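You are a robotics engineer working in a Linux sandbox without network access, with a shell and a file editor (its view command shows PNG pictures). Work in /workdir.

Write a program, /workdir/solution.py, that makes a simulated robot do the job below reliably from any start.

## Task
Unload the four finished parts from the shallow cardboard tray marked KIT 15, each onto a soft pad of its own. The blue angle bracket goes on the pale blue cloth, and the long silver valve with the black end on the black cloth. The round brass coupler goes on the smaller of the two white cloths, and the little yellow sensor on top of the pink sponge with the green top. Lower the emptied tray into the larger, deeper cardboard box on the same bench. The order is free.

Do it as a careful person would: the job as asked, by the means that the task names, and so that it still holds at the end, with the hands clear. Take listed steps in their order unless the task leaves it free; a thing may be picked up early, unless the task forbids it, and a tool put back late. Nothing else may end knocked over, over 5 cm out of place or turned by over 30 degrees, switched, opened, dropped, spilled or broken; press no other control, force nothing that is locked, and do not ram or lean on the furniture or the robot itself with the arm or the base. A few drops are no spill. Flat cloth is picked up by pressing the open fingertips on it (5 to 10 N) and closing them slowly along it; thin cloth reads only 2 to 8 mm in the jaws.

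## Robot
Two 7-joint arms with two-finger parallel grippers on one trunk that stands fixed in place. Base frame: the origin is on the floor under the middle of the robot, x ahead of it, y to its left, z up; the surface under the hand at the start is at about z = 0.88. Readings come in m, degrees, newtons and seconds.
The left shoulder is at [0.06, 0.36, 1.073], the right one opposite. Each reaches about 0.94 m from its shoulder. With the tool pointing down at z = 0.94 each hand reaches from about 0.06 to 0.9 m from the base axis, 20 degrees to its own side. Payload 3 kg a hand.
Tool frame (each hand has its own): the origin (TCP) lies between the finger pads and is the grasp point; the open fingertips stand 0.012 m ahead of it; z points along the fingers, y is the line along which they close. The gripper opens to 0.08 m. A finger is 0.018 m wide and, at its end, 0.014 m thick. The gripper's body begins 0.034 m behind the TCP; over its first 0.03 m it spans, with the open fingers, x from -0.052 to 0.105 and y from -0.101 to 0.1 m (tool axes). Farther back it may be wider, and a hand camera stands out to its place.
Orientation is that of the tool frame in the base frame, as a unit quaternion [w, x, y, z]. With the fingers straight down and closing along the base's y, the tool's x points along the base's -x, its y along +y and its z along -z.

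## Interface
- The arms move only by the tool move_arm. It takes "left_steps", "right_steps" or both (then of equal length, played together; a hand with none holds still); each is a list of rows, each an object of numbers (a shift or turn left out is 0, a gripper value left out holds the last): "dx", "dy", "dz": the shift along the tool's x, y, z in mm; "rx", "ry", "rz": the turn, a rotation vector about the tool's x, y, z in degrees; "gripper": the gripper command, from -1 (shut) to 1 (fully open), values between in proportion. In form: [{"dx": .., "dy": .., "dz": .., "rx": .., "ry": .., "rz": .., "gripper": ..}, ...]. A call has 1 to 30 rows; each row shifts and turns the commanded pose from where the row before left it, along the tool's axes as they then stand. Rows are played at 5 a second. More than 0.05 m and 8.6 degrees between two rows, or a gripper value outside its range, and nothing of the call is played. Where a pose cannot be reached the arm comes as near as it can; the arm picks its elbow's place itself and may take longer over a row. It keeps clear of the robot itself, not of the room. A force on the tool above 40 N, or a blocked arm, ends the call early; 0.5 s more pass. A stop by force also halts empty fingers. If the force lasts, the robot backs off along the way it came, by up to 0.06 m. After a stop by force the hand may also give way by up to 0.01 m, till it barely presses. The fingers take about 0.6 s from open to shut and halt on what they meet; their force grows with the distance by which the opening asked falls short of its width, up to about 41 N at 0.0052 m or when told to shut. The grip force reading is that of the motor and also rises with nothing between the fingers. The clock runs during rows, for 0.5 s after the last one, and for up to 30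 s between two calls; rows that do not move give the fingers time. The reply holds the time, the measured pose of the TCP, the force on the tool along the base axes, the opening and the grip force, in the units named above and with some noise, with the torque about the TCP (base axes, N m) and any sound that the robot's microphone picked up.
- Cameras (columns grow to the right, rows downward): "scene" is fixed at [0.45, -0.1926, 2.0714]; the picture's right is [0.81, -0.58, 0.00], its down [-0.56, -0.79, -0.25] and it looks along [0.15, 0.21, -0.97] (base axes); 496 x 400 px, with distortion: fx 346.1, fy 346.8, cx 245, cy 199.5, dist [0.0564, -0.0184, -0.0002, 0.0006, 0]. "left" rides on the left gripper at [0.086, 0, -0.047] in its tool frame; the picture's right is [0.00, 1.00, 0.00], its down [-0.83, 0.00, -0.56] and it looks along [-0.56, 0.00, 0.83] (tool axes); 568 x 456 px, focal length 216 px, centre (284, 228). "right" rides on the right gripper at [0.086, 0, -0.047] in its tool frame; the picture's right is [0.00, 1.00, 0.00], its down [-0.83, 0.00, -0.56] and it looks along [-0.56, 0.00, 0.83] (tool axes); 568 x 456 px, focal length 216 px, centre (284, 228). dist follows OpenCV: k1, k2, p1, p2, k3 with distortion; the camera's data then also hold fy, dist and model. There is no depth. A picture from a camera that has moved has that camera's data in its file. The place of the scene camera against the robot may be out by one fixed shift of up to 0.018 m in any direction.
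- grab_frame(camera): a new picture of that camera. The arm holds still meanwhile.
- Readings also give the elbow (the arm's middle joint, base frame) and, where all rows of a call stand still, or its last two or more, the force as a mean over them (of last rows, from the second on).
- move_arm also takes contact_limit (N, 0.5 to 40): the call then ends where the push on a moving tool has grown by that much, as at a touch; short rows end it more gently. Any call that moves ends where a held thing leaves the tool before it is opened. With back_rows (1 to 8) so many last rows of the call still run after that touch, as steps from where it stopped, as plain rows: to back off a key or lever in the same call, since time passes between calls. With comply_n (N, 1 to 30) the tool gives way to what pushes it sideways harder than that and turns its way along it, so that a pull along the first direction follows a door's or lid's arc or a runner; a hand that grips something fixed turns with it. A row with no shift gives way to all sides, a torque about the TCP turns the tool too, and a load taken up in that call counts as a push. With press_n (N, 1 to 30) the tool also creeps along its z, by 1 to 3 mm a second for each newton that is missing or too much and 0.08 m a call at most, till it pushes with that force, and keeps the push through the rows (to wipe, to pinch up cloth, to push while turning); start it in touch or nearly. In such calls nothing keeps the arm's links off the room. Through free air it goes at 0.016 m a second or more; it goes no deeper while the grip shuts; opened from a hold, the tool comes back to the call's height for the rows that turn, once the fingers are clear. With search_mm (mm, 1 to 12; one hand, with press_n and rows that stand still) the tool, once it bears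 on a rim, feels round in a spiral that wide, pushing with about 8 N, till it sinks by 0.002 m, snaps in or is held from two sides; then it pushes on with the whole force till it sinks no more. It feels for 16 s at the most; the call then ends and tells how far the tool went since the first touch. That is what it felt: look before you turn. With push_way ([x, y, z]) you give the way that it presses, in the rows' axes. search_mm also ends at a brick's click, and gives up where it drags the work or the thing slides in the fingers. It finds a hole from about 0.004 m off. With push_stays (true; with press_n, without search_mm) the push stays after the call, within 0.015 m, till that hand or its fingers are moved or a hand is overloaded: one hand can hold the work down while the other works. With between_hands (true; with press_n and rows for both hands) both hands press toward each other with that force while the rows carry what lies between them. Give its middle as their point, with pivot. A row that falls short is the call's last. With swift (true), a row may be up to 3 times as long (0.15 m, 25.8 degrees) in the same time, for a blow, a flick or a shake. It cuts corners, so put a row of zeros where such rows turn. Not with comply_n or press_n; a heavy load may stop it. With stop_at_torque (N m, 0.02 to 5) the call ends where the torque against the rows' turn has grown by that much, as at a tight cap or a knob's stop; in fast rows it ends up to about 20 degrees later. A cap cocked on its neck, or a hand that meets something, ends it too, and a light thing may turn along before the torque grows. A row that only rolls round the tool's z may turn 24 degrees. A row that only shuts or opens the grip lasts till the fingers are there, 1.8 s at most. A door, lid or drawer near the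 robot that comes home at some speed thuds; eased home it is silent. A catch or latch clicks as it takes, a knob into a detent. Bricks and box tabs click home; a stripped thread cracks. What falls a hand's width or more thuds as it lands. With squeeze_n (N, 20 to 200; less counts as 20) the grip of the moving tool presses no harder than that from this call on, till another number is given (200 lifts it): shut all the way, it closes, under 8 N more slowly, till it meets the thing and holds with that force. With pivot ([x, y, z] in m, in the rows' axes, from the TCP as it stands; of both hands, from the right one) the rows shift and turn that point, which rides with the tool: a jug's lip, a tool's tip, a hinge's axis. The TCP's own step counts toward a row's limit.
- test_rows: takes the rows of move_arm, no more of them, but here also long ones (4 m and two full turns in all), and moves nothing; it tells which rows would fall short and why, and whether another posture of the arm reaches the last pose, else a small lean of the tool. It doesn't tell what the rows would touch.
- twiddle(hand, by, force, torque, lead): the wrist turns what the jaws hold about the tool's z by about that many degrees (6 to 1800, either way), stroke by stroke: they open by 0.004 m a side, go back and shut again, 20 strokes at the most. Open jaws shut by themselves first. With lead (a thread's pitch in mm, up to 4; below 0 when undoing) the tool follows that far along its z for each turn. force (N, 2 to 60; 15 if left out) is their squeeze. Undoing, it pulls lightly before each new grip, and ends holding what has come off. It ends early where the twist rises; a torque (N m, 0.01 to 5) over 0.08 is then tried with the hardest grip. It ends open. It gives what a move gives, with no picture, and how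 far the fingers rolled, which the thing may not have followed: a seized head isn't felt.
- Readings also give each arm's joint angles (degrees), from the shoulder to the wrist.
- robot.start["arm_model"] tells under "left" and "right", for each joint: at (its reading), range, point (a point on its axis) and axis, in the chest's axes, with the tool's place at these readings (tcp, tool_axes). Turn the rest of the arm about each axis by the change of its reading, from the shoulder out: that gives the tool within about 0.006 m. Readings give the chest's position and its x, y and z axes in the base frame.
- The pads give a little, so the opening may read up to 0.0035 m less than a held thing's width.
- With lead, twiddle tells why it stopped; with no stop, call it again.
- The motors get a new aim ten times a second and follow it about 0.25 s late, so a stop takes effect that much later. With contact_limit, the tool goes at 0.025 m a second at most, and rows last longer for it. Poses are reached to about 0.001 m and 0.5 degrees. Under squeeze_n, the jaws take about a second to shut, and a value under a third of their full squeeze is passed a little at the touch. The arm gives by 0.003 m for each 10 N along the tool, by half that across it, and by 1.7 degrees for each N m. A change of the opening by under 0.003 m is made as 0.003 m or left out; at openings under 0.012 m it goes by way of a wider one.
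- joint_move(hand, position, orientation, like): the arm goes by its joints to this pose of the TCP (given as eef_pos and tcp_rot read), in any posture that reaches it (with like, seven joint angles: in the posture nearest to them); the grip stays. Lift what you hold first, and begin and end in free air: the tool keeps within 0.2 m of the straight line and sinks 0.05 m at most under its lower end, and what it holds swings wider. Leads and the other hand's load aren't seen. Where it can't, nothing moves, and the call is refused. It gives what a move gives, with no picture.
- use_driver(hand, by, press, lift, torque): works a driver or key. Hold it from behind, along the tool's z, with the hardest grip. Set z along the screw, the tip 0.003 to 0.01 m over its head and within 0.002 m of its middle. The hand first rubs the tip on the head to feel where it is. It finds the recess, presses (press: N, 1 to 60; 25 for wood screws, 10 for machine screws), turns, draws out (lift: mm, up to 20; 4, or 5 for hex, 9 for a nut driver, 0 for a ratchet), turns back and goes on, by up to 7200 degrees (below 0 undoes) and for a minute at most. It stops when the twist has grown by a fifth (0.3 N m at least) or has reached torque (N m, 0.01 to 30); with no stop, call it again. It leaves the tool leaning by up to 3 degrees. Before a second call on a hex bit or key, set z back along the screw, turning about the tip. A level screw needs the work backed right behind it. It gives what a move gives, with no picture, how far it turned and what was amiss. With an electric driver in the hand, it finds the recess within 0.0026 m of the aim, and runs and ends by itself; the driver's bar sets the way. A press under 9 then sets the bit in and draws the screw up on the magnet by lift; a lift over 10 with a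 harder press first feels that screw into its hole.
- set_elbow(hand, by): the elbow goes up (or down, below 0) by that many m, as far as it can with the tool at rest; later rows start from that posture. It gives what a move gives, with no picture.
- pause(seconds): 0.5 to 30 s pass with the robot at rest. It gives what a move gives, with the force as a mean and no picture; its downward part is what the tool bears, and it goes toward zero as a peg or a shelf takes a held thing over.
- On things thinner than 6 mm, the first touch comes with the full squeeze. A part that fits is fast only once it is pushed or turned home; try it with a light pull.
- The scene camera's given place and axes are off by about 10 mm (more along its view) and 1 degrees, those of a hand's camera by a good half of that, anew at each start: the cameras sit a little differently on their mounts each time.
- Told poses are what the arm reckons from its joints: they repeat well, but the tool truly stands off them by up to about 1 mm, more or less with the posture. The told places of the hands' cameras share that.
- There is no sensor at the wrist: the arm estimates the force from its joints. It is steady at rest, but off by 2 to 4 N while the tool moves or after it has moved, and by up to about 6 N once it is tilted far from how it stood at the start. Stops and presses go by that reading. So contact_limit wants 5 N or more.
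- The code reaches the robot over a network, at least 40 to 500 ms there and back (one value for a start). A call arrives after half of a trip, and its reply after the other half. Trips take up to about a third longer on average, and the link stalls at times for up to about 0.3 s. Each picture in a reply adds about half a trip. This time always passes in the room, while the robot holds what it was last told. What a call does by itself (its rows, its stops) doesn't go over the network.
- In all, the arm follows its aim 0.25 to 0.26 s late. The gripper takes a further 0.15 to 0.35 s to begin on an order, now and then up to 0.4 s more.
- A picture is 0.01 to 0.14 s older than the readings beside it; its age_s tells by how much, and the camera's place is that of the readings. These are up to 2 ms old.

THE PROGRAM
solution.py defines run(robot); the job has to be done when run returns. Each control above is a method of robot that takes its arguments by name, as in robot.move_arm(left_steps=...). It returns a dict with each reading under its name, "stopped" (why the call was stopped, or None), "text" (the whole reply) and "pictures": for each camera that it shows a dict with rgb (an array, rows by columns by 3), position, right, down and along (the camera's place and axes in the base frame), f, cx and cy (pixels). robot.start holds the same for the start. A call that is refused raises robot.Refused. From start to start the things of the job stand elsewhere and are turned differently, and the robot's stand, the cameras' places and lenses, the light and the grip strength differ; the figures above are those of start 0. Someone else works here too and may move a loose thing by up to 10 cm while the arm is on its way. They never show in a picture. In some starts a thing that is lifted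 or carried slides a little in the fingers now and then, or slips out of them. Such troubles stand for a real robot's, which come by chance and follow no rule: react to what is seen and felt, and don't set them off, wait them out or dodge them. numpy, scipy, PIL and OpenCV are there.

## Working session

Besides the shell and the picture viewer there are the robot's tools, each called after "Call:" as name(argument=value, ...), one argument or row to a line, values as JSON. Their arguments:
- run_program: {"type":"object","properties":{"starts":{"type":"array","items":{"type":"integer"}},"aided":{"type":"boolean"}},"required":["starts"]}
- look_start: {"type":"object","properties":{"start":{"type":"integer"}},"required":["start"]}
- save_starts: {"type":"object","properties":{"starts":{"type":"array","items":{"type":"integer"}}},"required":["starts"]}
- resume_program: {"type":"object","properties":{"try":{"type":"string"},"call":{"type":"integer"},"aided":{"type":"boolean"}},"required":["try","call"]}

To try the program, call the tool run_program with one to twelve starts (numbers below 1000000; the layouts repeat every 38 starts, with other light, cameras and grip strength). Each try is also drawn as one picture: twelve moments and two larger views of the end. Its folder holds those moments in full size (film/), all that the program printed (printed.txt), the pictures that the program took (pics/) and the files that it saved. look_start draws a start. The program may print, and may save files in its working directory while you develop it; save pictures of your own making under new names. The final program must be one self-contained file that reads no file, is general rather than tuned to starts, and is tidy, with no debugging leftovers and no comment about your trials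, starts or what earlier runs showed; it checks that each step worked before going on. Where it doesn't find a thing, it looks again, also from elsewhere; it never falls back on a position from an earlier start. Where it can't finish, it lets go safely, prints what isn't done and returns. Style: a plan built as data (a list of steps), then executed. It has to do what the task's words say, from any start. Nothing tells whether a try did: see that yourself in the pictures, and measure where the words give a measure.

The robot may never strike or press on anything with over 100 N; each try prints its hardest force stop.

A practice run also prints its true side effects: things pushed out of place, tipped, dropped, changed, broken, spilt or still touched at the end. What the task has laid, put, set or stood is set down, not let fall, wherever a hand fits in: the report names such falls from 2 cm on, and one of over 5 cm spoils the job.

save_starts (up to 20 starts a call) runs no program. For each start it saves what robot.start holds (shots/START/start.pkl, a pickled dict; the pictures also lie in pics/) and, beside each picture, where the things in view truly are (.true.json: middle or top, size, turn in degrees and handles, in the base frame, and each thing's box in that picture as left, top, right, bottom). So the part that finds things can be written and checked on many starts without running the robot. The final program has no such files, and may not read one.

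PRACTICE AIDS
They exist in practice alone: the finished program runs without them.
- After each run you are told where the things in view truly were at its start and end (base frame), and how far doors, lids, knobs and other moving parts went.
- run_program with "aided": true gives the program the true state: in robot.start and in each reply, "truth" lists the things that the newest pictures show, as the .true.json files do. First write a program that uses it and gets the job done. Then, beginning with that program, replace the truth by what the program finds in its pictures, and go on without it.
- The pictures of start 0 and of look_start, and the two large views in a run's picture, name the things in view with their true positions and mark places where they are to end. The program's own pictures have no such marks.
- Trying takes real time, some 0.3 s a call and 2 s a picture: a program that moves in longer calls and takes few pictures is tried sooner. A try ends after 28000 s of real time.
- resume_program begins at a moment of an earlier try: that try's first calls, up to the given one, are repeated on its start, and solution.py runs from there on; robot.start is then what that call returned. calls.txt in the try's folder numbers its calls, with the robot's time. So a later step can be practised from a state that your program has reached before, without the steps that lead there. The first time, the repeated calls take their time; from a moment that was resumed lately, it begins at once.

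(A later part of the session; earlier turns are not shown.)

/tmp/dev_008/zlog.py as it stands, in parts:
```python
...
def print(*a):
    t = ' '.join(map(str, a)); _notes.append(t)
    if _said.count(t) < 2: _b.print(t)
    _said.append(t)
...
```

View /workdir/tmp/a.png

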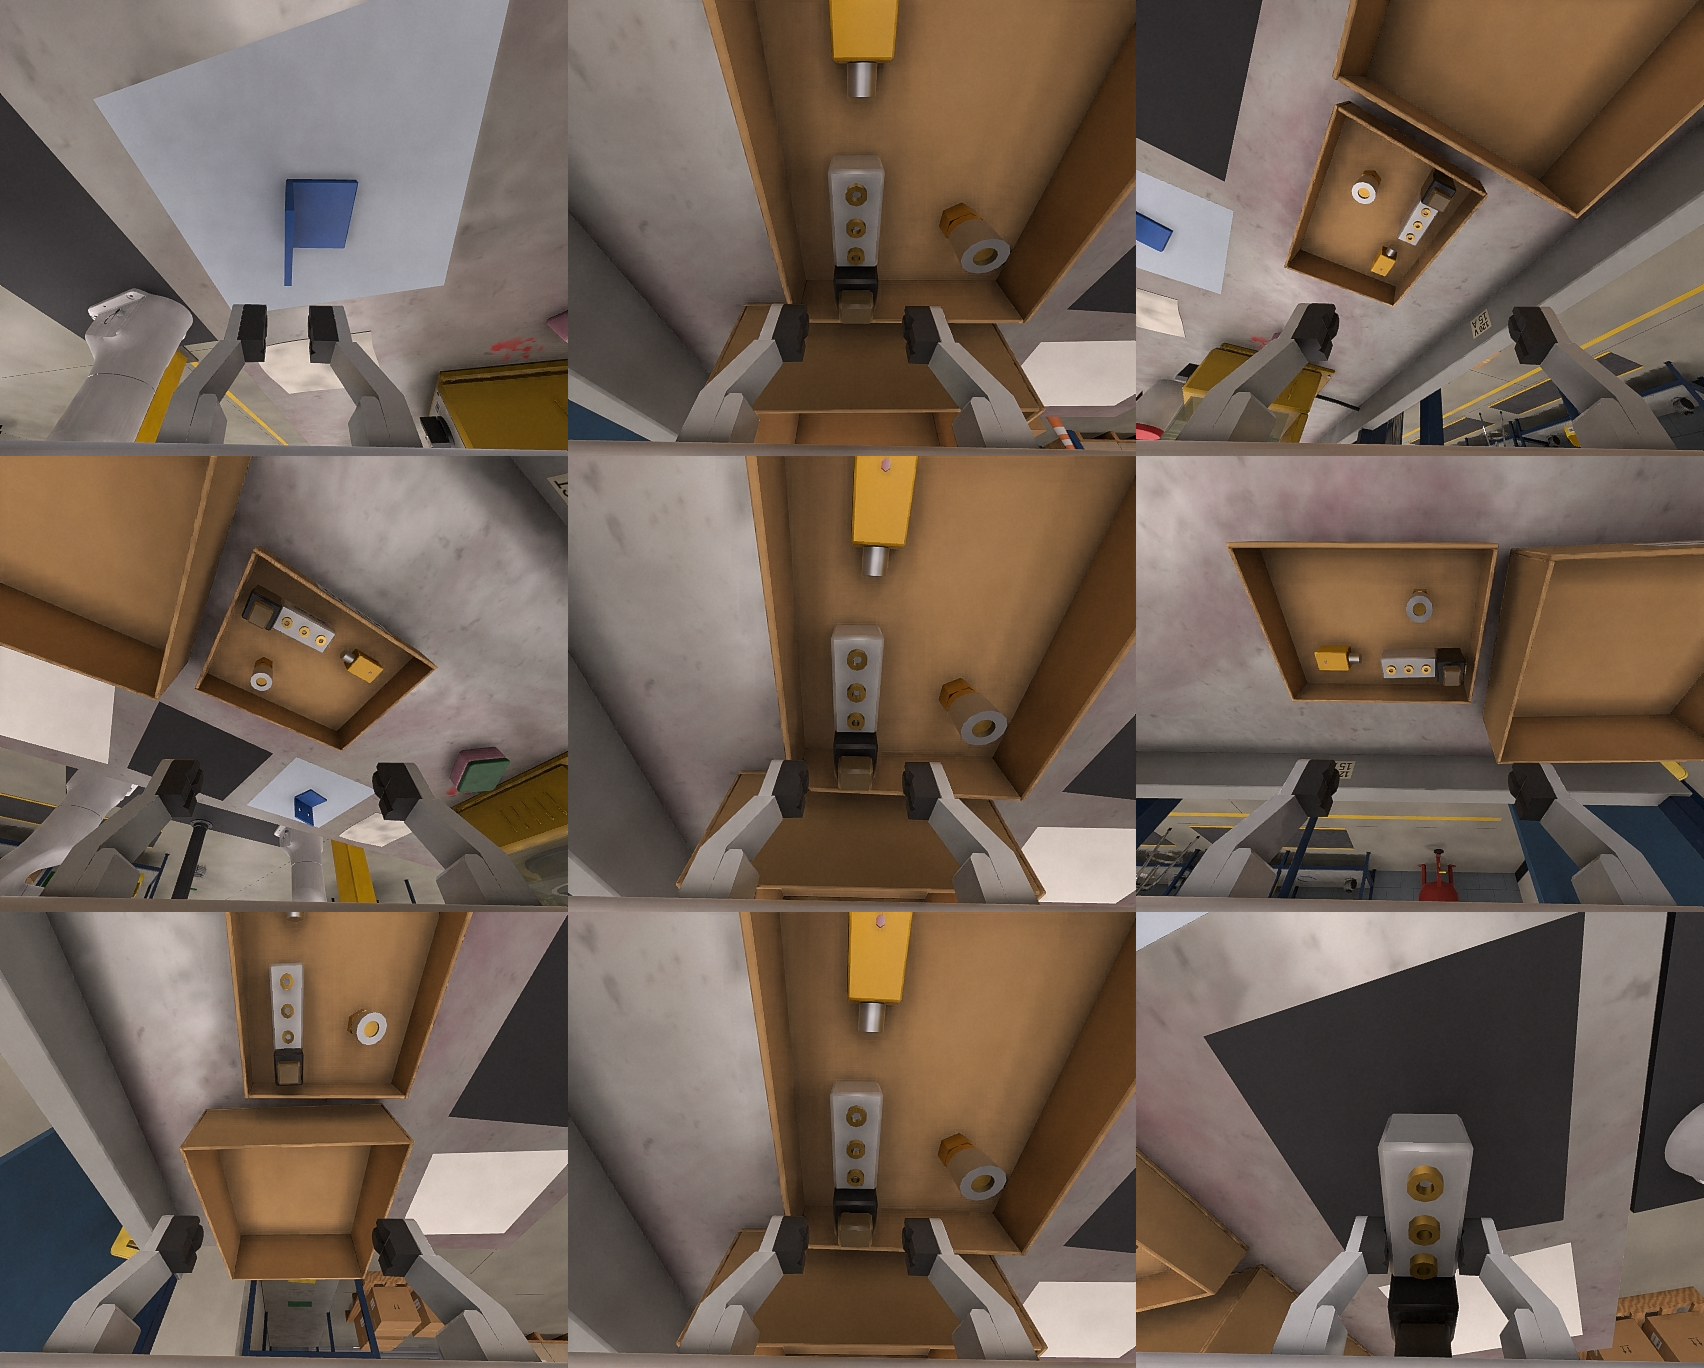

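```bash
cd /workdir && cp solution.py tmp/final_027.py
python -c "print([38*(1300+7*k)+k for k in range(0,12)])"
```

```text
[49400, 49667, 49934, 50201, 50468, 50735, 51002, 51269, 51536, 51803, 52070, 52337]
```

Call:
run_program(
  starts=[49400,49668,49936,50204,50472,50740,51008,51276,51544,51812,52080,52348],
  aided=false,
)

```text
start 49400: the program ran to its end; ended at 213 s after 110 calls; force stops 0; side effects: none; picture: runs/028_start49400/film.png
truly, at the start (base frame, m): angle bracket middle [0.663, -0.037, 0.906], turned 90.0 degrees; test square middle [0.4, -0.06, 0.88], its own corners [[0.293, 0.053, 0.88], [0.287, -0.167, 0.88], [0.507, -0.173, 0.88], [0.513, 0.047, 0.88]], 100% lying open; solenoid valve middle [0.741, 0.078, 0.904], turned 90.0 degrees; test square middle [0.4, 0.21, 0.88], its own corners [[0.3, 0.33, 0.88], [0.28, 0.11, 0.88], [0.5, 0.09, 0.88], [0.52, 0.31, 0.88]], 100% lying open; air coupler middle [0.666, 0.073, 0.903], turned 90.0 degrees; shop rag middle [0.357, -0.318, 0.881], its own corners [[0.442, -0.394, 0.881], [0.433, -0.237, 0.881], [0.276, -0.243, 0.881], [0.285, -0.401, 0.881]], 100% lying open; proximity sensor middle [0.738, -0.032, 0.895], turned 90.0 degrees; scouring sponge middle [0.854, -0.009, 0.896]; kit box middle [0.7, 0.022, 0.902], turned 90.0 degrees; shipping box middle [0.769, 0.451, 0.925], turned -61.0 degrees; mixer hood middle [0.61, -0.5, 1.083], turned to -0.0 degrees (shut 0.0, open 80.0); test square middle [0.4, 0.48, 0.88], its own corners [[0.285, 0.585, 0.88], [0.295, 0.365, 0.88], [0.515, 0.375, 0.88], [0.505, 0.595, 0.88]], 100% lying open; ink mixer speed dial middle [0.496, -0.415, 0.936], turned to -0.0 degrees (shut 0.0, open 60.0); mixer turntable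 middle [0.64, -0.5, 0.992], turned to 0.0 degrees (shut 0.0, open 360.0)
truly, at the end (base frame, m): angle bracket middle [0.404, -0.061, 0.903], turned 74.0 degrees; test square middle [0.4, -0.06, 0.88], its own corners [[0.293, 0.053, 0.88], [0.287, -0.167, 0.88], [0.507, -0.173, 0.88], [0.513, 0.047, 0.88]], 100% lying open; solenoid valve middle [0.401, 0.211, 0.9], turned 85.0 degrees; test square middle [0.4, 0.21, 0.88], its own corners [[0.3, 0.33, 0.88], [0.28, 0.11, 0.88], [0.499, 0.09, 0.88], [0.52, 0.309, 0.88]], 100% lying open; air coupler middle [0.358, -0.317, 0.9], turned 29.0 degrees; shop rag middle [0.357, -0.318, 0.881], its own corners [[0.442, -0.394, 0.881], [0.433, -0.237, 0.881], [0.276, -0.243, 0.881], [0.285, -0.401, 0.881]], 100% lying open; proximity sensor middle [0.852, -0.01, 0.923], turned 7.0 degrees; scouring sponge middle [0.854, -0.009, 0.896]; kit box middle [0.779, 0.458, 0.906], turned 119.0 degrees; shipping box middle [0.769, 0.451, 0.925], turned -61.0 degrees; mixer hood middle [0.61, -0.5, 1.083], turned to -0.0 degrees (shut 0.0, open 80.0); ink mixer mix button middle [0.502, -0.585, 0.944], slid to -0.0 (shut 0.0, open 0.004); ink mixer speed dial middle [0.496, -0.415, 0.936], turned to -0.0 degrees (shut 0.0, open 60.0); test square middle [0.4, 0.48, 0.88], its own corners [[0.285, 0.585, 0.88], [0.295, 0.365, 0.88], [0.515, 0.375, 0.88], [0.505, 0.595, 0.88]], 100% lying open; mixer turntable middle [0.64, -0.5, 0.992], turned to 0.0 degrees (shut 0.0, open 360.0); ink batch tub middle [0.402, -0.751, 0.936], turned -95.0 degrees
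truly, parts that move: mixer hood turns from 0 (shut) to 80 (open) degrees: -0 at the start, -0 to -0 on the way, -0 at the end; ink mixer speed dial turns from 0 (shut) to 60 (open) degrees: -0 at the start, -0 to -0 on the way, -0 at the end; mixer turntable turns from 0 (shut) to 360 (open) degrees: 0 at the start, 0 to 0 on the way, 0 at the end; ink mixer mix button slides from 0 (shut) to 4 (open) mm: -0 at the start, -0 to -0 on the way, -0 at the end
done: bracket to the blue cloth
done: valve to the black cloth
done: coupler to the small white cloth
done: sensor to the sponge
done: tray to the box

start 49668: the program ran to its end; ended at 224 s after 114 calls; force stops 0; side effects: none; picture: runs/028_start49668/film.png
truly, at the start (base frame, m): angle bracket middle [0.714, -0.117, 0.906], turned 90.0 degrees; test square middle [0.45, -0.11, 0.88], its own corners [[0.343, 0.003, 0.88], [0.337, -0.216, 0.88], [0.557, -0.223, 0.88], [0.563, -0.003, 0.88]], 100% lying open; solenoid valve middle [0.791, -0.002, 0.904], turned 90.0 degrees; test square middle [0.45, 0.16, 0.88], its own corners [[0.35, 0.28, 0.88], [0.33, 0.061, 0.88], [0.55, 0.041, 0.88], [0.569, 0.26, 0.88]], 100% lying open; air coupler middle [0.716, -0.007, 0.903], turned 90.0 degrees; shop rag middle [0.407, -0.368, 0.881], its own corners [[0.492, -0.444, 0.881], [0.483, -0.287, 0.881], [0.326, -0.293, 0.881], [0.335, -0.45, 0.881]], 100% lying open; proximity sensor middle [0.788, -0.112, 0.895], turned 90.0 degrees; scouring sponge middle [0.9, -0.253, 0.896]; kit box middle [0.75, -0.058, 0.902], turned 90.0 degrees; shipping box middle [0.805, 0.343, 0.925], turned -143.0 degrees; mixer hood middle [0.66, -0.55, 1.083], turned to -0.0 degrees (shut 0.0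, open 80.0); test square middle [0.45, 0.43, 0.88], its own corners [[0.335, 0.535, 0.88], [0.345, 0.315, 0.88], [0.565, 0.325, 0.88], [0.555, 0.545, 0.88]], 100% lying open; ink mixer speed dial middle [0.546, -0.464, 0.936], turned to -0.0 degrees (shut 0.0, open 60.0); mixer turntable middle [0.69, -0.55, 0.992], turned to 0.0 degrees (shut 0.0, open 360.0)
truly, at the end (base frame, m): angle bracket middle [0.453, -0.109, 0.903], turned 103.0 degrees; test square middle [0.45, -0.11, 0.88], its own corners [[0.343, 0.003, 0.88], [0.337, -0.216, 0.88], [0.557, -0.223, 0.88], [0.563, -0.003, 0.88]], 100% lying open; solenoid valve middle [0.45, 0.16, 0.9], turned 115.0 degrees; test square middle [0.45, 0.16, 0.88], its own corners [[0.35, 0.28, 0.88], [0.33, 0.061, 0.88], [0.55, 0.041, 0.88], [0.569, 0.26, 0.88]], 100% lying open; air coupler middle [0.405, -0.366, 0.9], turned -7.0 degrees; shop rag middle [0.407, -0.368, 0.881], its own corners [[0.492, -0.444, 0.881], [0.483, -0.287, 0.881], [0.326, -0.293, 0.881], [0.335, -0.45, 0.881]], 100% lying open; proximity sensor middle [0.901, -0.251, 0.923], turned 18.0 degrees; scouring sponge middle [0.9, -0.253, 0.896]; kit box middle [0.814, 0.335, 0.906], turned 37.0 degrees; shipping box middle [0.805, 0.343, 0.925], turned -143.0 degrees; mixer hood middle [0.66, -0.55, 1.083], turned to -0.0 degrees (shut 0.0, open 80.0); ink mixer speed dial middle [0.546, -0.464, 0.936], turned to -0.0 degrees (shut 0.0, open 60.0); test square middle [0.45, 0.43, 0.88], its own corners [[0.335, 0.535, 0.88], [0.345, 0.315, 0.88], [0.565, 0.325, 0.88], [0.555, 0.545, 0.88]], 100% lying open; ink mixer mix button middle [0.552, -0.635, 0.944], slid to -0.0 (shut 0.0, open 0.004); mixer turntable middle [0.69, -0.55, 0.992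], turned to 0.0 degrees (shut 0.0, open 360.0); ink batch tub middle [0.452, -0.801, 0.936], turned -95.0 degrees
truly, parts that move: mixer hood turns from 0 (shut) to 80 (open) degrees: -0 at the start, -0 to -0 on the way, -0 at the end; ink mixer speed dial turns from 0 (shut) to 60 (open) degrees: -0 at the start, -0 to -0 on the way, -0 at the end; mixer turntable turns from 0 (shut) to 360 (open) degrees: 0 at the start, 0 to 0 on the way, 0 at the end; ink mixer mix button slides from 0 (shut) to 4 (open) mm: -0 at the start, -0 to -0 on the way, -0 at the end
done: bracket to the blue cloth
done: valve to the black cloth
done: coupler to the small white cloth
done: sensor to the sponge
done: tray to the box

start 49936: the program ran to its end; ended at 225 s after 129 calls; force stops 0; side effects: none; picture: runs/028_start49936/film.png
truly, at the start (base frame, m): angle bracket middle [0.605, -0.209, 0.906], turned 90.0 degrees; test square middle [0.4, -0.16, 0.88], its own corners [[0.293, -0.047, 0.88], [0.287, -0.267, 0.88], [0.507, -0.273, 0.88], [0.513, -0.053, 0.88]], 100% lying open; solenoid valve middle [0.683, -0.094, 0.904], turned 90.0 degrees; test square middle [0.4, 0.11, 0.88], its own corners [[0.3, 0.23, 0.88], [0.28, 0.01, 0.88], [0.5, -0.01, 0.88], [0.52, 0.21, 0.88]], 100% lying open; air coupler middle [0.608, -0.099, 0.903], turned 90.0 degrees; shop rag middle [0.357, -0.418, 0.881], its own corners [[0.442, -0.494, 0.881], [0.433, -0.337, 0.881], [0.276, -0.343, 0.881], [0.285, -0.501, 0.881]], 100% lying open; proximity sensor middle [0.68, -0.204, 0.895], turned 90.0 degrees; scouring sponge middle [0.819, -0.278, 0.896]; kit box middle [0.642, -0.15, 0.902], turned 90.0 degrees; shipping box middle [0.732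, 0.322, 0.925], turned 111.0 degrees; mixer hood middle [0.61, -0.6, 1.083], turned to -0.0 degrees (shut 0.0, open 80.0); ink mixer speed dial middle [0.496, -0.515, 0.936], turned to -0.0 degrees (shut 0.0, open 60.0); mixer turntable middle [0.64, -0.6, 0.992], turned to 0.0 degrees (shut 0.0, open 360.0); ink mixer mix button middle [0.502, -0.685, 0.944], slid to -0.0 (shut 0.0, open 0.004)
truly, at the end (base frame, m): angle bracket middle [0.401, -0.16, 0.903], turned 103.0 degrees; test square middle [0.4, -0.16, 0.88], its own corners [[0.293, -0.047, 0.88], [0.287, -0.267, 0.88], [0.507, -0.273, 0.88], [0.513, -0.053, 0.88]], 100% lying open; solenoid valve middle [0.4, 0.109, 0.9], turned 115.0 degrees; test square middle [0.4, 0.11, 0.88], its own corners [[0.3, 0.23, 0.88], [0.28, 0.01, 0.88], [0.5, -0.01, 0.88], [0.52, 0.21, 0.88]], 100% lying open; air coupler middle [0.357, -0.42, 0.9], turned -52.0 degrees; shop rag middle [0.357, -0.418, 0.881], its own corners [[0.442, -0.494, 0.881], [0.433, -0.337, 0.881], [0.276, -0.343, 0.881], [0.285, -0.501, 0.881]], 100% lying open; proximity sensor middle [0.821, -0.276, 0.923], turned 44.0 degrees; scouring sponge middle [0.819, -0.278, 0.896]; kit box middle [0.741, 0.326, 0.906], turned 111.0 degrees; shipping box middle [0.732, 0.322, 0.925], turned 111.0 degrees; mixer hood middle [0.61, -0.6, 1.083], turned to -0.0 degrees (shut 0.0, open 80.0); ink mixer speed dial middle [0.496, -0.515, 0.936], turned to -0.0 degrees (shut 0.0, open 60.0); test square middle [0.4, 0.38, 0.88], its own corners [[0.285, 0.485, 0.88], [0.295, 0.265, 0.88], [0.515, 0.275, 0.88], [0.505, 0.495, 0.88]], 100% lying open; ink mixer mix button middle [0.502, -0.685, 0.944], slid to -0.0 (shut 0.0, open 0.004); mixer turntable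 middle [0.64, -0.6, 0.992], turned to 0.0 degrees (shut 0.0, open 360.0); ink batch tub middle [0.402, -0.851, 0.936], turned -95.0 degrees
truly, parts that move: mixer hood turns from 0 (shut) to 80 (open) degrees: -0 at the start, -0 to -0 on the way, -0 at the end; ink mixer speed dial turns from 0 (shut) to 60 (open) degrees: -0 at the start, -0 to -0 on the way, -0 at the end; mixer turntable turns from 0 (shut) to 360 (open) degrees: 0 at the start, 0 to 0 on the way, 0 at the end; ink mixer mix button slides from 0 (shut) to 4 (open) mm: -0 at the start, -0 to -0 on the way, -0 at the end
the sensor lies differently now
the sensor slipped out of the fingers
done: bracket to the blue cloth
done: valve to the black cloth
done: coupler to the small white cloth
done: sensor to the sponge
done: tray to the box

start 50204: the program ran to its end; ended at 519 s after 225 calls; force stops 0; side effects: none; picture: runs/028_start50204/film.png
truly, at the start (base frame, m): angle bracket middle [0.714, -0.138, 0.906], turned 90.0 degrees; test square middle [0.45, -0.21, 0.88], its own corners [[0.343, -0.097, 0.88], [0.337, -0.316, 0.88], [0.557, -0.323, 0.88], [0.563, -0.103, 0.88]], 100% lying open; solenoid valve middle [0.791, -0.023, 0.904], turned 90.0 degrees; test square middle [0.45, 0.06, 0.88], its own corners [[0.35, 0.18, 0.88], [0.33, -0.039, 0.88], [0.55, -0.059, 0.88], [0.57, 0.16, 0.88]], 100% lying open; air coupler middle [0.716, -0.028, 0.903], turned 90.0 degrees; shop rag middle [0.407, -0.468, 0.881], its own corners [[0.492, -0.544, 0.881], [0.483, -0.387, 0.881], [0.326, -0.393, 0.881], [0.335, -0.55, 0.881]], 100% lying open; proximity sensor middle [0.788, -0.133, 0.895], turned 90.0 degrees; scouring sponge middle [0.873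, -0.429, 0.896]; kit box middle [0.75, -0.079, 0.902], turned 90.0 degrees; shipping box middle [0.808, 0.399, 0.925], turned -180.0 degrees; test square middle [0.45, 0.33, 0.88], its own corners [[0.335, 0.435, 0.88], [0.345, 0.215, 0.88], [0.565, 0.225, 0.88], [0.555, 0.445, 0.88]], 100% lying open; ink mixer speed dial middle [0.546, -0.564, 0.936], turned to -0.0 degrees (shut 0.0, open 60.0)
truly, at the end (base frame, m): angle bracket middle [0.452, -0.211, 0.903], turned 88.0 degrees; test square middle [0.45, -0.21, 0.88], its own corners [[0.343, -0.097, 0.88], [0.337, -0.316, 0.88], [0.557, -0.323, 0.88], [0.563, -0.103, 0.88]], 100% lying open; solenoid valve middle [0.45, 0.061, 0.9], turned 115.0 degrees; test square middle [0.45, 0.06, 0.88], its own corners [[0.35, 0.18, 0.88], [0.33, -0.039, 0.88], [0.55, -0.059, 0.88], [0.569, 0.16, 0.88]], 100% lying open; air coupler middle [0.407, -0.469, 0.9], turned 100.0 degrees; shop rag middle [0.407, -0.468, 0.881], its own corners [[0.492, -0.544, 0.881], [0.483, -0.387, 0.881], [0.326, -0.393, 0.881], [0.335, -0.55, 0.881]], 100% lying open; proximity sensor middle [0.874, -0.426, 0.923], turned -160.0 degrees; scouring sponge middle [0.873, -0.429, 0.896]; kit box middle [0.82, 0.399, 0.906], turned -180.0 degrees; shipping box middle [0.808, 0.399, 0.925], turned -180.0 degrees; ink mixer speed dial middle [0.546, -0.564, 0.936], turned to -0.0 degrees (shut 0.0, open 60.0); mixer hood middle [0.66, -0.65, 1.083], turned to -0.0 degrees (shut 0.0, open 80.0); test square middle [0.45, 0.33, 0.88], its own corners [[0.335, 0.435, 0.88], [0.345, 0.215, 0.88], [0.565, 0.225, 0.88], [0.555, 0.445, 0.88]], 100% lying open; ink mixer mix button middle [0.552, -0.735, 0.944], slid to -0.0 (shut 0.0, open 0.004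); mixer turntable middle [0.69, -0.65, 0.992], turned to 0.0 degrees (shut 0.0, open 360.0)
truly, parts that move: ink mixer speed dial turns from 0 (shut) to 60 (open) degrees: -0 at the start, -0 to -0 on the way, -0 at the end; mixer hood turns from 0 (shut) to 80 (open) degrees: -0 at the start, -0 to -0 on the way, -0 at the end; mixer turntable turns from 0 (shut) to 360 (open) degrees: 0 at the start, 0 to 0 on the way, 0 at the end; ink mixer mix button slides from 0 (shut) to 4 (open) mm: -0 at the start, -0 to -0 on the way, -0 at the end
the valve lies differently now
the sensor slipped out of the fingers
the sensor lies differently now
done: bracket to the blue cloth
done: valve to the black cloth
done: coupler to the small white cloth
done: sensor to the sponge
done: tray to the box

start 50472: the program ran to its end; ended at 227 s after 113 calls; force stops 0; side effects: none; picture: runs/028_start50472/film.png
truly, at the start (base frame, m): angle bracket middle [0.587, 0.153, 0.906], turned -90.0 degrees; test square middle [0.85, 0.21, 0.88], its own corners [[0.957, 0.096, 0.88], [0.963, 0.316, 0.88], [0.743, 0.323, 0.88], [0.737, 0.103, 0.88]], 100% lying open; solenoid valve middle [0.509, 0.038, 0.904], turned -90.0 degrees; test square middle [0.85, -0.06, 0.88], its own corners [[0.949, -0.18, 0.88], [0.97, 0.039, 0.88], [0.75, 0.059, 0.88], [0.73, -0.16, 0.88]], 100% lying open; air coupler middle [0.584, 0.043, 0.903], turned -90.0 degrees; shop rag middle [0.893, 0.468, 0.881], its own corners [[0.808, 0.544, 0.881], [0.817, 0.387, 0.881], [0.974, 0.393, 0.881], [0.965, 0.55, 0.881]], 100% lying open; proximity sensor middle [0.512, 0.148, 0.895], turned -90.0 degrees; scouring sponge middle [0.402, 0.491, 0.896]; kit box middle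 [0.55, 0.094, 0.902], turned -90.0 degrees; shipping box middle [0.518, -0.215, 0.925], turned -13.0 degrees; mixer hood middle [0.64, 0.65, 1.083], turned to -0.0 degrees (shut 0.0, open 80.0); ink tub middle [0.405, 0.332, 1.636], turned 90.0 degrees; ink tub middle [0.405, 0.186, 1.636], turned 100.0 degrees
truly, at the end (base frame, m): angle bracket middle [0.849, 0.209, 0.903], turned 73.0 degrees; test square middle [0.85, 0.21, 0.88], its own corners [[0.957, 0.096, 0.88], [0.963, 0.316, 0.88], [0.743, 0.323, 0.88], [0.737, 0.103, 0.88]], 100% lying open; solenoid valve middle [0.832, -0.075, 0.9], turned -155.0 degrees; test square middle [0.85, -0.06, 0.88], its own corners [[0.949, -0.18, 0.88], [0.97, 0.039, 0.88], [0.75, 0.059, 0.88], [0.73, -0.16, 0.88]], 100% lying open; air coupler middle [0.893, 0.468, 0.9], turned -96.0 degrees; shop rag middle [0.893, 0.468, 0.881], its own corners [[0.808, 0.544, 0.881], [0.817, 0.387, 0.881], [0.974, 0.393, 0.881], [0.965, 0.55, 0.881]], 100% lying open; proximity sensor middle [0.401, 0.489, 0.923], turned 45.0 degrees; scouring sponge middle [0.402, 0.491, 0.896]; kit box middle [0.522, -0.206, 0.906], turned 166.0 degrees; shipping box middle [0.518, -0.215, 0.925], turned -13.0 degrees; mixer hood middle [0.64, 0.65, 1.083], turned to -0.0 degrees (shut 0.0, open 80.0); mixer turntable middle [0.61, 0.65, 0.992], turned to 0.0 degrees (shut 0.0, open 360.0)
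truly, parts that move: mixer hood turns from 0 (shut) to 80 (open) degrees: -0 at the start, -0 to -0 on the way, -0 at the end; ink mixer speed dial turns from 0 (shut) to 60 (open) degrees: -0 at the start, -0 to -0 on the way, -0 at the end; mixer turntable turns from 0 (shut) to 360 (open) degrees: 0 at the start, 0 to 0 on the way, 0 at the end; ink mixer mix button slides from 0 (shut) to 4 (open) mm: -0 at the start, -0 to -0 on the way, -0 at the end
the valve lies differently now
done: bracket to the blue cloth
done: valve to the black cloth
done: coupler to the small white cloth
done: sensor to the sponge
done: tray to the box

start 50740: the program ran to its end; ended at 244 s after 118 calls; force stops 0; side effects: none; picture: runs/028_start50740/film.png
truly, at the start (base frame, m): angle bracket middle [0.734, -0.109, 0.906], turned 90.0 degrees; test square middle [0.4, -0.06, 0.88], its own corners [[0.293, 0.053, 0.88], [0.287, -0.166, 0.88], [0.507, -0.173, 0.88], [0.513, 0.047, 0.88]], 100% lying open; solenoid valve middle [0.812, 0.006, 0.904], turned 90.0 degrees; test square middle [0.4, 0.21, 0.88], its own corners [[0.3, 0.33, 0.88], [0.28, 0.111, 0.88], [0.499, 0.091, 0.88], [0.519, 0.31, 0.88]], 100% lying open; air coupler middle [0.737, 0.001, 0.903], turned 90.0 degrees; shop rag middle [0.357, -0.318, 0.881], its own corners [[0.442, -0.394, 0.881], [0.433, -0.237, 0.881], [0.276, -0.243, 0.881], [0.285, -0.4, 0.881]], 100% lying open; proximity sensor middle [0.809, -0.104, 0.895], turned 90.0 degrees; scouring sponge middle [0.899, -0.26, 0.896]; kit box middle [0.771, -0.05, 0.902], turned 90.0 degrees; shipping box middle [0.704, 0.415, 0.925], turned 109.0 degrees; mixer hood middle [0.61, -0.5, 1.083], turned to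 -0.0 degrees (shut 0.0, open 80.0); ink mixer speed dial middle [0.496, -0.415, 0.936], turned to -0.0 degrees (shut 0.0, open 60.0); mixer turntable middle [0.64, -0.5, 0.992], turned to 0.0 degrees (shut 0.0, open 360.0)
truly, at the end (base frame, m): angle bracket middle [0.403, -0.059, 0.903], turned 119.0 degrees; test square middle [0.4, -0.06, 0.88], its own corners [[0.293, 0.053, 0.88], [0.287, -0.166, 0.88], [0.507, -0.173, 0.88], [0.513, 0.047, 0.88]], 100% lying open; solenoid valve middle [0.401, 0.211, 0.9], turned 160.0 degrees; test square middle [0.4, 0.21, 0.88], its own corners [[0.3, 0.33, 0.88], [0.28, 0.111, 0.88], [0.499, 0.091, 0.88], [0.519, 0.31, 0.88]], 100% lying open; air coupler middle [0.356, -0.316, 0.9], turned 30.0 degrees; shop rag middle [0.357, -0.318, 0.881], its own corners [[0.442, -0.394, 0.881], [0.433, -0.237, 0.881], [0.276, -0.243, 0.881], [0.285, -0.4, 0.881]], 100% lying open; proximity sensor middle [0.898, -0.263, 0.923], turned -34.0 degrees; scouring sponge middle [0.899, -0.26, 0.896]; kit box middle [0.714, 0.422, 0.906], turned 109.0 degrees; shipping box middle [0.704, 0.415, 0.925], turned 109.0 degrees; mixer hood middle [0.61, -0.5, 1.083], turned to -0.0 degrees (shut 0.0, open 80.0); ink mixer mix button middle [0.502, -0.585, 0.944], slid to -0.0 (shut 0.0, open 0.004); ink mixer speed dial middle [0.496, -0.415, 0.936], turned to -0.0 degrees (shut 0.0, open 60.0); test square middle [0.4, 0.48, 0.88], its own corners [[0.285, 0.585, 0.88], [0.295, 0.365, 0.88], [0.515, 0.375, 0.88], [0.505, 0.595, 0.88]], 100% lying open; mixer turntable middle [0.64, -0.5, 0.992], turned to 0.0 degrees (shut 0.0, open 360.0); ink batch tub middle [0.402, -0.751, 0.936], turned -95.0 degrees
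truly, parts that move: mixer hood turns from 0 (shut) to 80 (open) degrees: -0 at the start, -0 to -0 on the way, -0 at the end; ink mixer speed dial turns from 0 (shut) to 60 (open) degrees: -0 at the start, -0 to -0 on the way, -0 at the end; mixer turntable turns from 0 (shut) to 360 (open) degrees: 0 at the start, 0 to 0 on the way, 0 at the end; ink mixer mix button slides from 0 (shut) to 4 (open) mm: -0 at the start, -0 to -0 on the way, -0 at the end
done: bracket to the blue cloth
done: valve to the black cloth
done: coupler to the small white cloth
done: sensor to the sponge
done: tray to the box

start 51008: the program ran to its end; ended at 242 s after 127 calls; force stops 0; side effects: none; picture: runs/028_start51008/film.png
truly, at the start (base frame, m): angle bracket middle [0.637, 0.099, 0.906], turned -90.0 degrees; test square middle [0.9, 0.21, 0.88], its own corners [[1.007, 0.096, 0.88], [1.013, 0.316, 0.88], [0.793, 0.323, 0.88], [0.787, 0.103, 0.88]], 100% lying open; solenoid valve middle [0.559, -0.016, 0.904], turned -90.0 degrees; test square middle [0.9, -0.06, 0.88], its own corners [[0.999, -0.18, 0.88], [1.02, 0.039, 0.88], [0.8, 0.059, 0.88], [0.78, -0.16, 0.88]], 100% lying open; air coupler middle [0.634, -0.011, 0.903], turned -90.0 degrees; shop rag middle [0.943, 0.468, 0.881], its own corners [[0.858, 0.544, 0.881], [0.867, 0.387, 0.881], [1.024, 0.393, 0.881], [1.015, 0.55, 0.881]], 100% lying open; proximity sensor middle [0.562, 0.094, 0.895], turned -90.0 degrees; scouring sponge middle [0.41, 0.377, 0.896]; kit box middle [0.6, 0.04, 0.902], turned -90.0 degrees; shipping box middle [0.482, -0.367, 0.925], turned -88.0 degrees; mixer hood middle [0.69, 0.65, 1.083], turned to -0.0 degrees (shut 0.0, open 80.0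); ink tub middle [0.455, -0.21, 1.636], turned 107.0 degrees; ink tub middle [0.455, 0.332, 1.636], turned 90.0 degrees; mixer turntable middle [0.66, 0.65, 0.992], turned to 0.0 degrees (shut 0.0, open 360.0); ink tub middle [0.455, 0.186, 1.636], turned 100.0 degrees; ink tub middle [0.455, -0.082, 1.636], turned 115.0 degrees
truly, at the end (base frame, m): angle bracket middle [0.899, 0.211, 0.903], turned -2.0 degrees; test square middle [0.9, 0.21, 0.88], its own corners [[1.007, 0.096, 0.88], [1.013, 0.316, 0.88], [0.793, 0.323, 0.88], [0.787, 0.103, 0.88]], 100% lying open; solenoid valve middle [0.878, -0.06, 0.9], turned 26.0 degrees; test square middle [0.9, -0.06, 0.88], its own corners [[0.999, -0.18, 0.88], [1.02, 0.039, 0.88], [0.8, 0.059, 0.88], [0.78, -0.16, 0.88]], 100% lying open; air coupler middle [0.931, 0.458, 0.9], turned 19.0 degrees; shop rag middle [0.943, 0.467, 0.881], its own corners [[0.858, 0.543, 0.881], [0.867, 0.386, 0.881], [1.024, 0.393, 0.881], [1.015, 0.55, 0.881]], 100% lying open; proximity sensor middle [0.408, 0.379, 0.923], turned 38.0 degrees; scouring sponge middle [0.41, 0.377, 0.896]; kit box middle [0.481, -0.379, 0.906], turned -88.0 degrees; shipping box middle [0.482, -0.367, 0.925], turned -88.0 degrees; mixer hood middle [0.69, 0.65, 1.083], turned to -0.0 degrees (shut 0.0, open 80.0); mixer turntable middle [0.66, 0.65, 0.992], turned to 0.0 degrees (shut 0.0, open 360.0)
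truly, parts that move: mixer hood turns from 0 (shut) to 80 (open) degrees: -0 at the start, -0 to -0 on the way, -0 at the end; mixer turntable turns from 0 (shut) to 360 (open) degrees: 0 at the start, 0 to 0 on the way, 0 at the end; ink mixer speed dial turns from 0 (shut) to 60 (open) degrees: -0 at the start, -0 to -0 on the way, -0 at the end; ink mixer mix button slides from 0 (shut) to 4 (open) mm: -0 at the start, -0 to -0 on the way, -0 at the end
done: bracket to the blue cloth
done: valve to the black cloth
done: coupler to the small white cloth
done: sensor to the sponge
done: tray to the box

start 51276: the program ran to its end; ended at 223 s after 115 calls; force stops 0; side effects: none; picture: runs/028_start51276/film.png
truly, at the start (base frame, m): angle bracket middle [0.582, 0.209, 0.906], turned -90.0 degrees; test square middle [0.9, 0.16, 0.88], its own corners [[1.007, 0.046, 0.88], [1.013, 0.266, 0.88], [0.793, 0.273, 0.88], [0.787, 0.053, 0.88]], 100% lying open; solenoid valve middle [0.504, 0.094, 0.904], turned -90.0 degrees; test square middle [0.9, -0.11, 0.88], its own corners [[0.999, -0.23, 0.88], [1.02, -0.011, 0.88], [0.8, 0.009, 0.88], [0.78, -0.21, 0.88]], 100% lying open; air coupler middle [0.579, 0.099, 0.903], turned -90.0 degrees; shop rag middle [0.943, 0.418, 0.881], its own corners [[0.858, 0.494, 0.881], [0.867, 0.337, 0.881], [1.024, 0.343, 0.881], [1.015, 0.5, 0.881]], 100% lying open; proximity sensor middle [0.507, 0.204, 0.895], turned -90.0 degrees; scouring sponge middle [0.441, 0.506, 0.896]; kit box middle [0.545, 0.15, 0.902], turned -90.0 degrees; shipping box middle [0.571, -0.222, 0.925], turned 59.0 degrees; mixer hood middle [0.69, 0.6, 1.083], turned to -0.0 degrees (shut 0.0, open 80.0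); mixer turntable middle [0.66, 0.6, 0.992], turned to 0.0 degrees (shut 0.0, open 360.0); ink tub middle [0.455, -0.132, 1.636], turned 115.0 degrees; ink tub middle [0.455, 0.007, 1.636], turned 91.0 degrees; ink mixer speed dial middle [0.804, 0.515, 0.936], turned to -0.0 degrees (shut 0.0, open 60.0)
truly, at the end (base frame, m): angle bracket middle [0.901, 0.16, 0.903], turned 73.0 degrees; test square middle [0.9, 0.16, 0.88], its own corners [[1.007, 0.046, 0.88], [1.013, 0.266, 0.88], [0.794, 0.273, 0.88], [0.787, 0.053, 0.88]], 100% lying open; solenoid valve middle [0.877, -0.112, 0.9], turned -156.0 degrees; test square middle [0.9, -0.11, 0.88], its own corners [[0.999, -0.23, 0.88], [1.02, -0.011, 0.88], [0.8, 0.009, 0.88], [0.78, -0.21, 0.88]], 100% lying open; air coupler middle [0.934, 0.408, 0.9], turned -73.0 degrees; shop rag middle [0.943, 0.418, 0.881], its own corners [[0.858, 0.494, 0.881], [0.867, 0.337, 0.881], [1.023, 0.343, 0.881], [1.015, 0.5, 0.881]], 100% lying open; proximity sensor middle [0.44, 0.504, 0.923], turned 36.0 degrees; scouring sponge middle [0.441, 0.506, 0.896]; kit box middle [0.579, -0.229, 0.906], turned -122.0 degrees; shipping box middle [0.571, -0.222, 0.925], turned 59.0 degrees; mixer hood middle [0.69, 0.6, 1.083], turned to -0.0 degrees (shut 0.0, open 80.0); mixer turntable middle [0.66, 0.6, 0.992], turned to 0.0 degrees (shut 0.0, open 360.0)
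truly, parts that move: mixer hood turns from 0 (shut) to 80 (open) degrees: -0 at the start, -0 to -0 on the way, -0 at the end; mixer turntable turns from 0 (shut) to 360 (open) degrees: 0 at the start, 0 to 0 on the way, 0 at the end; ink mixer speed dial turns from 0 (shut) to 60 (open) degrees: -0 at the start, -0 to -0 on the way, -0 at the end
done: bracket to the blue cloth
done: valve to the black cloth
done: coupler to the small white cloth
done: sensor to the sponge
done: tray to the box

start 51544: the program ran to its end; ended at 221 s after 118 calls; force stops 0; side effects: none; picture: runs/028_start51544/film.png
truly, at the start (base frame, m): angle bracket middle [0.587, 0.055, 0.906], turned -90.0 degrees; test square middle [0.85, 0.16, 0.88], its own corners [[0.957, 0.046, 0.88], [0.963, 0.266, 0.88], [0.743, 0.273, 0.88], [0.737, 0.053, 0.88]], 100% lying open; solenoid valve middle [0.509, -0.06, 0.904], turned -90.0 degrees; test square middle [0.85, -0.11, 0.88], its own corners [[0.949, -0.23, 0.88], [0.97, -0.011, 0.88], [0.75, 0.009, 0.88], [0.73, -0.21, 0.88]], 100% lying open; air coupler middle [0.584, -0.055, 0.903], turned -90.0 degrees; shop rag middle [0.893, 0.418, 0.881], its own corners [[0.808, 0.494, 0.881], [0.817, 0.337, 0.881], [0.974, 0.343, 0.881], [0.965, 0.5, 0.881]], 100% lying open; proximity sensor middle [0.512, 0.05, 0.895], turned -90.0 degrees; scouring sponge middle [0.347, 0.197, 0.896]; kit box middle [0.55, -0.004, 0.902], turned -90.0 degrees; shipping box middle [0.511, -0.343, 0.925], turned 173.0 degrees; mixer hood middle [0.64, 0.6, 1.083], turned to -0.0 degrees (shut 0.0, open 80.0); mixer turntable middle [0.61, 0.6, 0.992], turned to 0.0 degrees (shut 0.0, open 360.0); ink mixer speed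 dial middle [0.754, 0.515, 0.936], turned to -0.0 degrees (shut 0.0, open 60.0); ink tub middle [0.405, -0.132, 1.636], turned 115.0 degrees
truly, at the end (base frame, m): angle bracket middle [0.847, 0.16, 0.903], turned -16.0 degrees; test square middle [0.85, 0.16, 0.88], its own corners [[0.957, 0.047, 0.88], [0.963, 0.266, 0.88], [0.743, 0.273, 0.88], [0.737, 0.053, 0.88]], 100% lying open; solenoid valve middle [0.852, -0.111, 0.9], turned 10.0 degrees; test square middle [0.85, -0.11, 0.88], its own corners [[0.949, -0.23, 0.88], [0.97, -0.011, 0.88], [0.751, 0.009, 0.88], [0.73, -0.21, 0.88]], 100% lying open; air coupler middle [0.893, 0.419, 0.9], turned -102.0 degrees; shop rag middle [0.893, 0.418, 0.881], its own corners [[0.808, 0.494, 0.881], [0.817, 0.337, 0.881], [0.974, 0.343, 0.881], [0.965, 0.5, 0.881]], 100% lying open; proximity sensor middle [0.347, 0.194, 0.923], turned -146.0 degrees; scouring sponge middle [0.347, 0.197, 0.896]; kit box middle [0.511, -0.353, 0.906], turned 173.0 degrees; shipping box middle [0.511, -0.343, 0.925], turned 173.0 degrees; mixer hood middle [0.64, 0.6, 1.083], turned to -0.0 degrees (shut 0.0, open 80.0); mixer turntable middle [0.61, 0.6, 0.992], turned to 0.0 degrees (shut 0.0, open 360.0)
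truly, parts that move: mixer hood turns from 0 (shut) to 80 (open) degrees: -0 at the start, -0 to -0 on the way, -0 at the end; mixer turntable turns from 0 (shut) to 360 (open) degrees: 0 at the start, 0 to 0 on the way, 0 at the end; ink mixer speed dial turns from 0 (shut) to 60 (open) degrees: -0 at the start, -0 to -0 on the way, -0 at the end
the valve lies differently now
done: bracket to the blue cloth
done: valve to the black cloth
done: coupler to the small white cloth
done: sensor to the sponge
done: tray to the box

start 51812: the program ran to its end; ended at 229 s after 115 calls; force stops 0; side effects: none; picture: runs/028_start51812/film.png
truly, at the start (base frame, m): angle bracket middle [0.551, 0.209, 0.906], turned -90.0 degrees; test square middle [0.9, 0.16, 0.88], its own corners [[1.007, 0.046, 0.88], [1.013, 0.266, 0.88], [0.793, 0.273, 0.88], [0.787, 0.053, 0.88]], 100% lying open; solenoid valve middle [0.473, 0.094, 0.904], turned -90.0 degrees; test square middle [0.9, -0.11, 0.88], its own corners [[0.999, -0.23, 0.88], [1.02, -0.011, 0.88], [0.8, 0.009, 0.88], [0.78, -0.21, 0.88]], 100% lying open; air coupler middle [0.548, 0.099, 0.903], turned -90.0 degrees; shop rag middle [0.943, 0.418, 0.881], its own corners [[0.858, 0.494, 0.881], [0.867, 0.337, 0.881], [1.024, 0.343, 0.881], [1.015, 0.5, 0.881]], 100% lying open; proximity sensor middle [0.476, 0.204, 0.895], turned -90.0 degrees; scouring sponge middle [0.386, 0.563, 0.896]; kit box middle [0.514, 0.15, 0.902], turned -90.0 degrees; shipping box middle [0.555, -0.206, 0.925], turned -32.0 degrees; mixer hood middle [0.69, 0.6, 1.083], turned to -0.0 degrees (shut 0.0, open 80.0); mixer turntable middle [0.66, 0.6, 0.992], turned to 0.0 degrees (shut 0.0, open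 360.0); ink tub middle [0.455, 0.406, 1.636], turned 100.0 degrees; ink tub middle [0.455, 0.282, 1.636], turned 90.0 degrees; ink mixer speed dial middle [0.804, 0.515, 0.936], turned to -0.0 degrees (shut 0.0, open 60.0)
truly, at the end (base frame, m): angle bracket middle [0.902, 0.159, 0.903], turned 73.0 degrees; test square middle [0.9, 0.16, 0.88], its own corners [[1.007, 0.046, 0.88], [1.013, 0.266, 0.88], [0.794, 0.273, 0.88], [0.787, 0.053, 0.88]], 100% lying open; solenoid valve middle [0.879, -0.109, 0.9], turned 10.0 degrees; test square middle [0.9, -0.11, 0.88], its own corners [[0.999, -0.23, 0.88], [1.02, -0.011, 0.88], [0.8, 0.009, 0.88], [0.78, -0.21, 0.88]], 100% lying open; air coupler middle [0.929, 0.407, 0.901], turned 32.0 degrees; shop rag middle [0.943, 0.418, 0.881], its own corners [[0.858, 0.494, 0.881], [0.867, 0.337, 0.881], [1.024, 0.343, 0.881], [1.015, 0.5, 0.881]], 100% lying open; proximity sensor middle [0.383, 0.565, 0.923], turned 157.0 degrees; scouring sponge middle [0.386, 0.563, 0.896]; kit box middle [0.549, -0.216, 0.906], turned -32.0 degrees; shipping box middle [0.555, -0.206, 0.925], turned -32.0 degrees; mixer hood middle [0.69, 0.6, 1.083], turned to -0.0 degrees (shut 0.0, open 80.0); mixer turntable middle [0.66, 0.6, 0.992], turned to 0.0 degrees (shut 0.0, open 360.0); ink tub middle [0.455, 0.406, 1.636], turned 100.0 degrees
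truly, parts that move: mixer hood turns from 0 (shut) to 80 (open) degrees: -0 at the start, -0 to -0 on the way, -0 at the end; mixer turntable turns from 0 (shut) to 360 (open) degrees: 0 at the start, 0 to 0 on the way, 0 at the end; ink mixer speed dial turns from 0 (shut) to 60 (open) degrees: -0 at the start, -0 to -0 on the way, -0 at the end
done: bracket to the blue cloth
done: valve to the black cloth
done: coupler to the small white cloth
done: sensor to the sponge
done: tray to the box

start 52080: the program ran to its end; ended at 263 s after 144 calls; force stops 0; side effects: none; picture: runs/028_start52080/film.png
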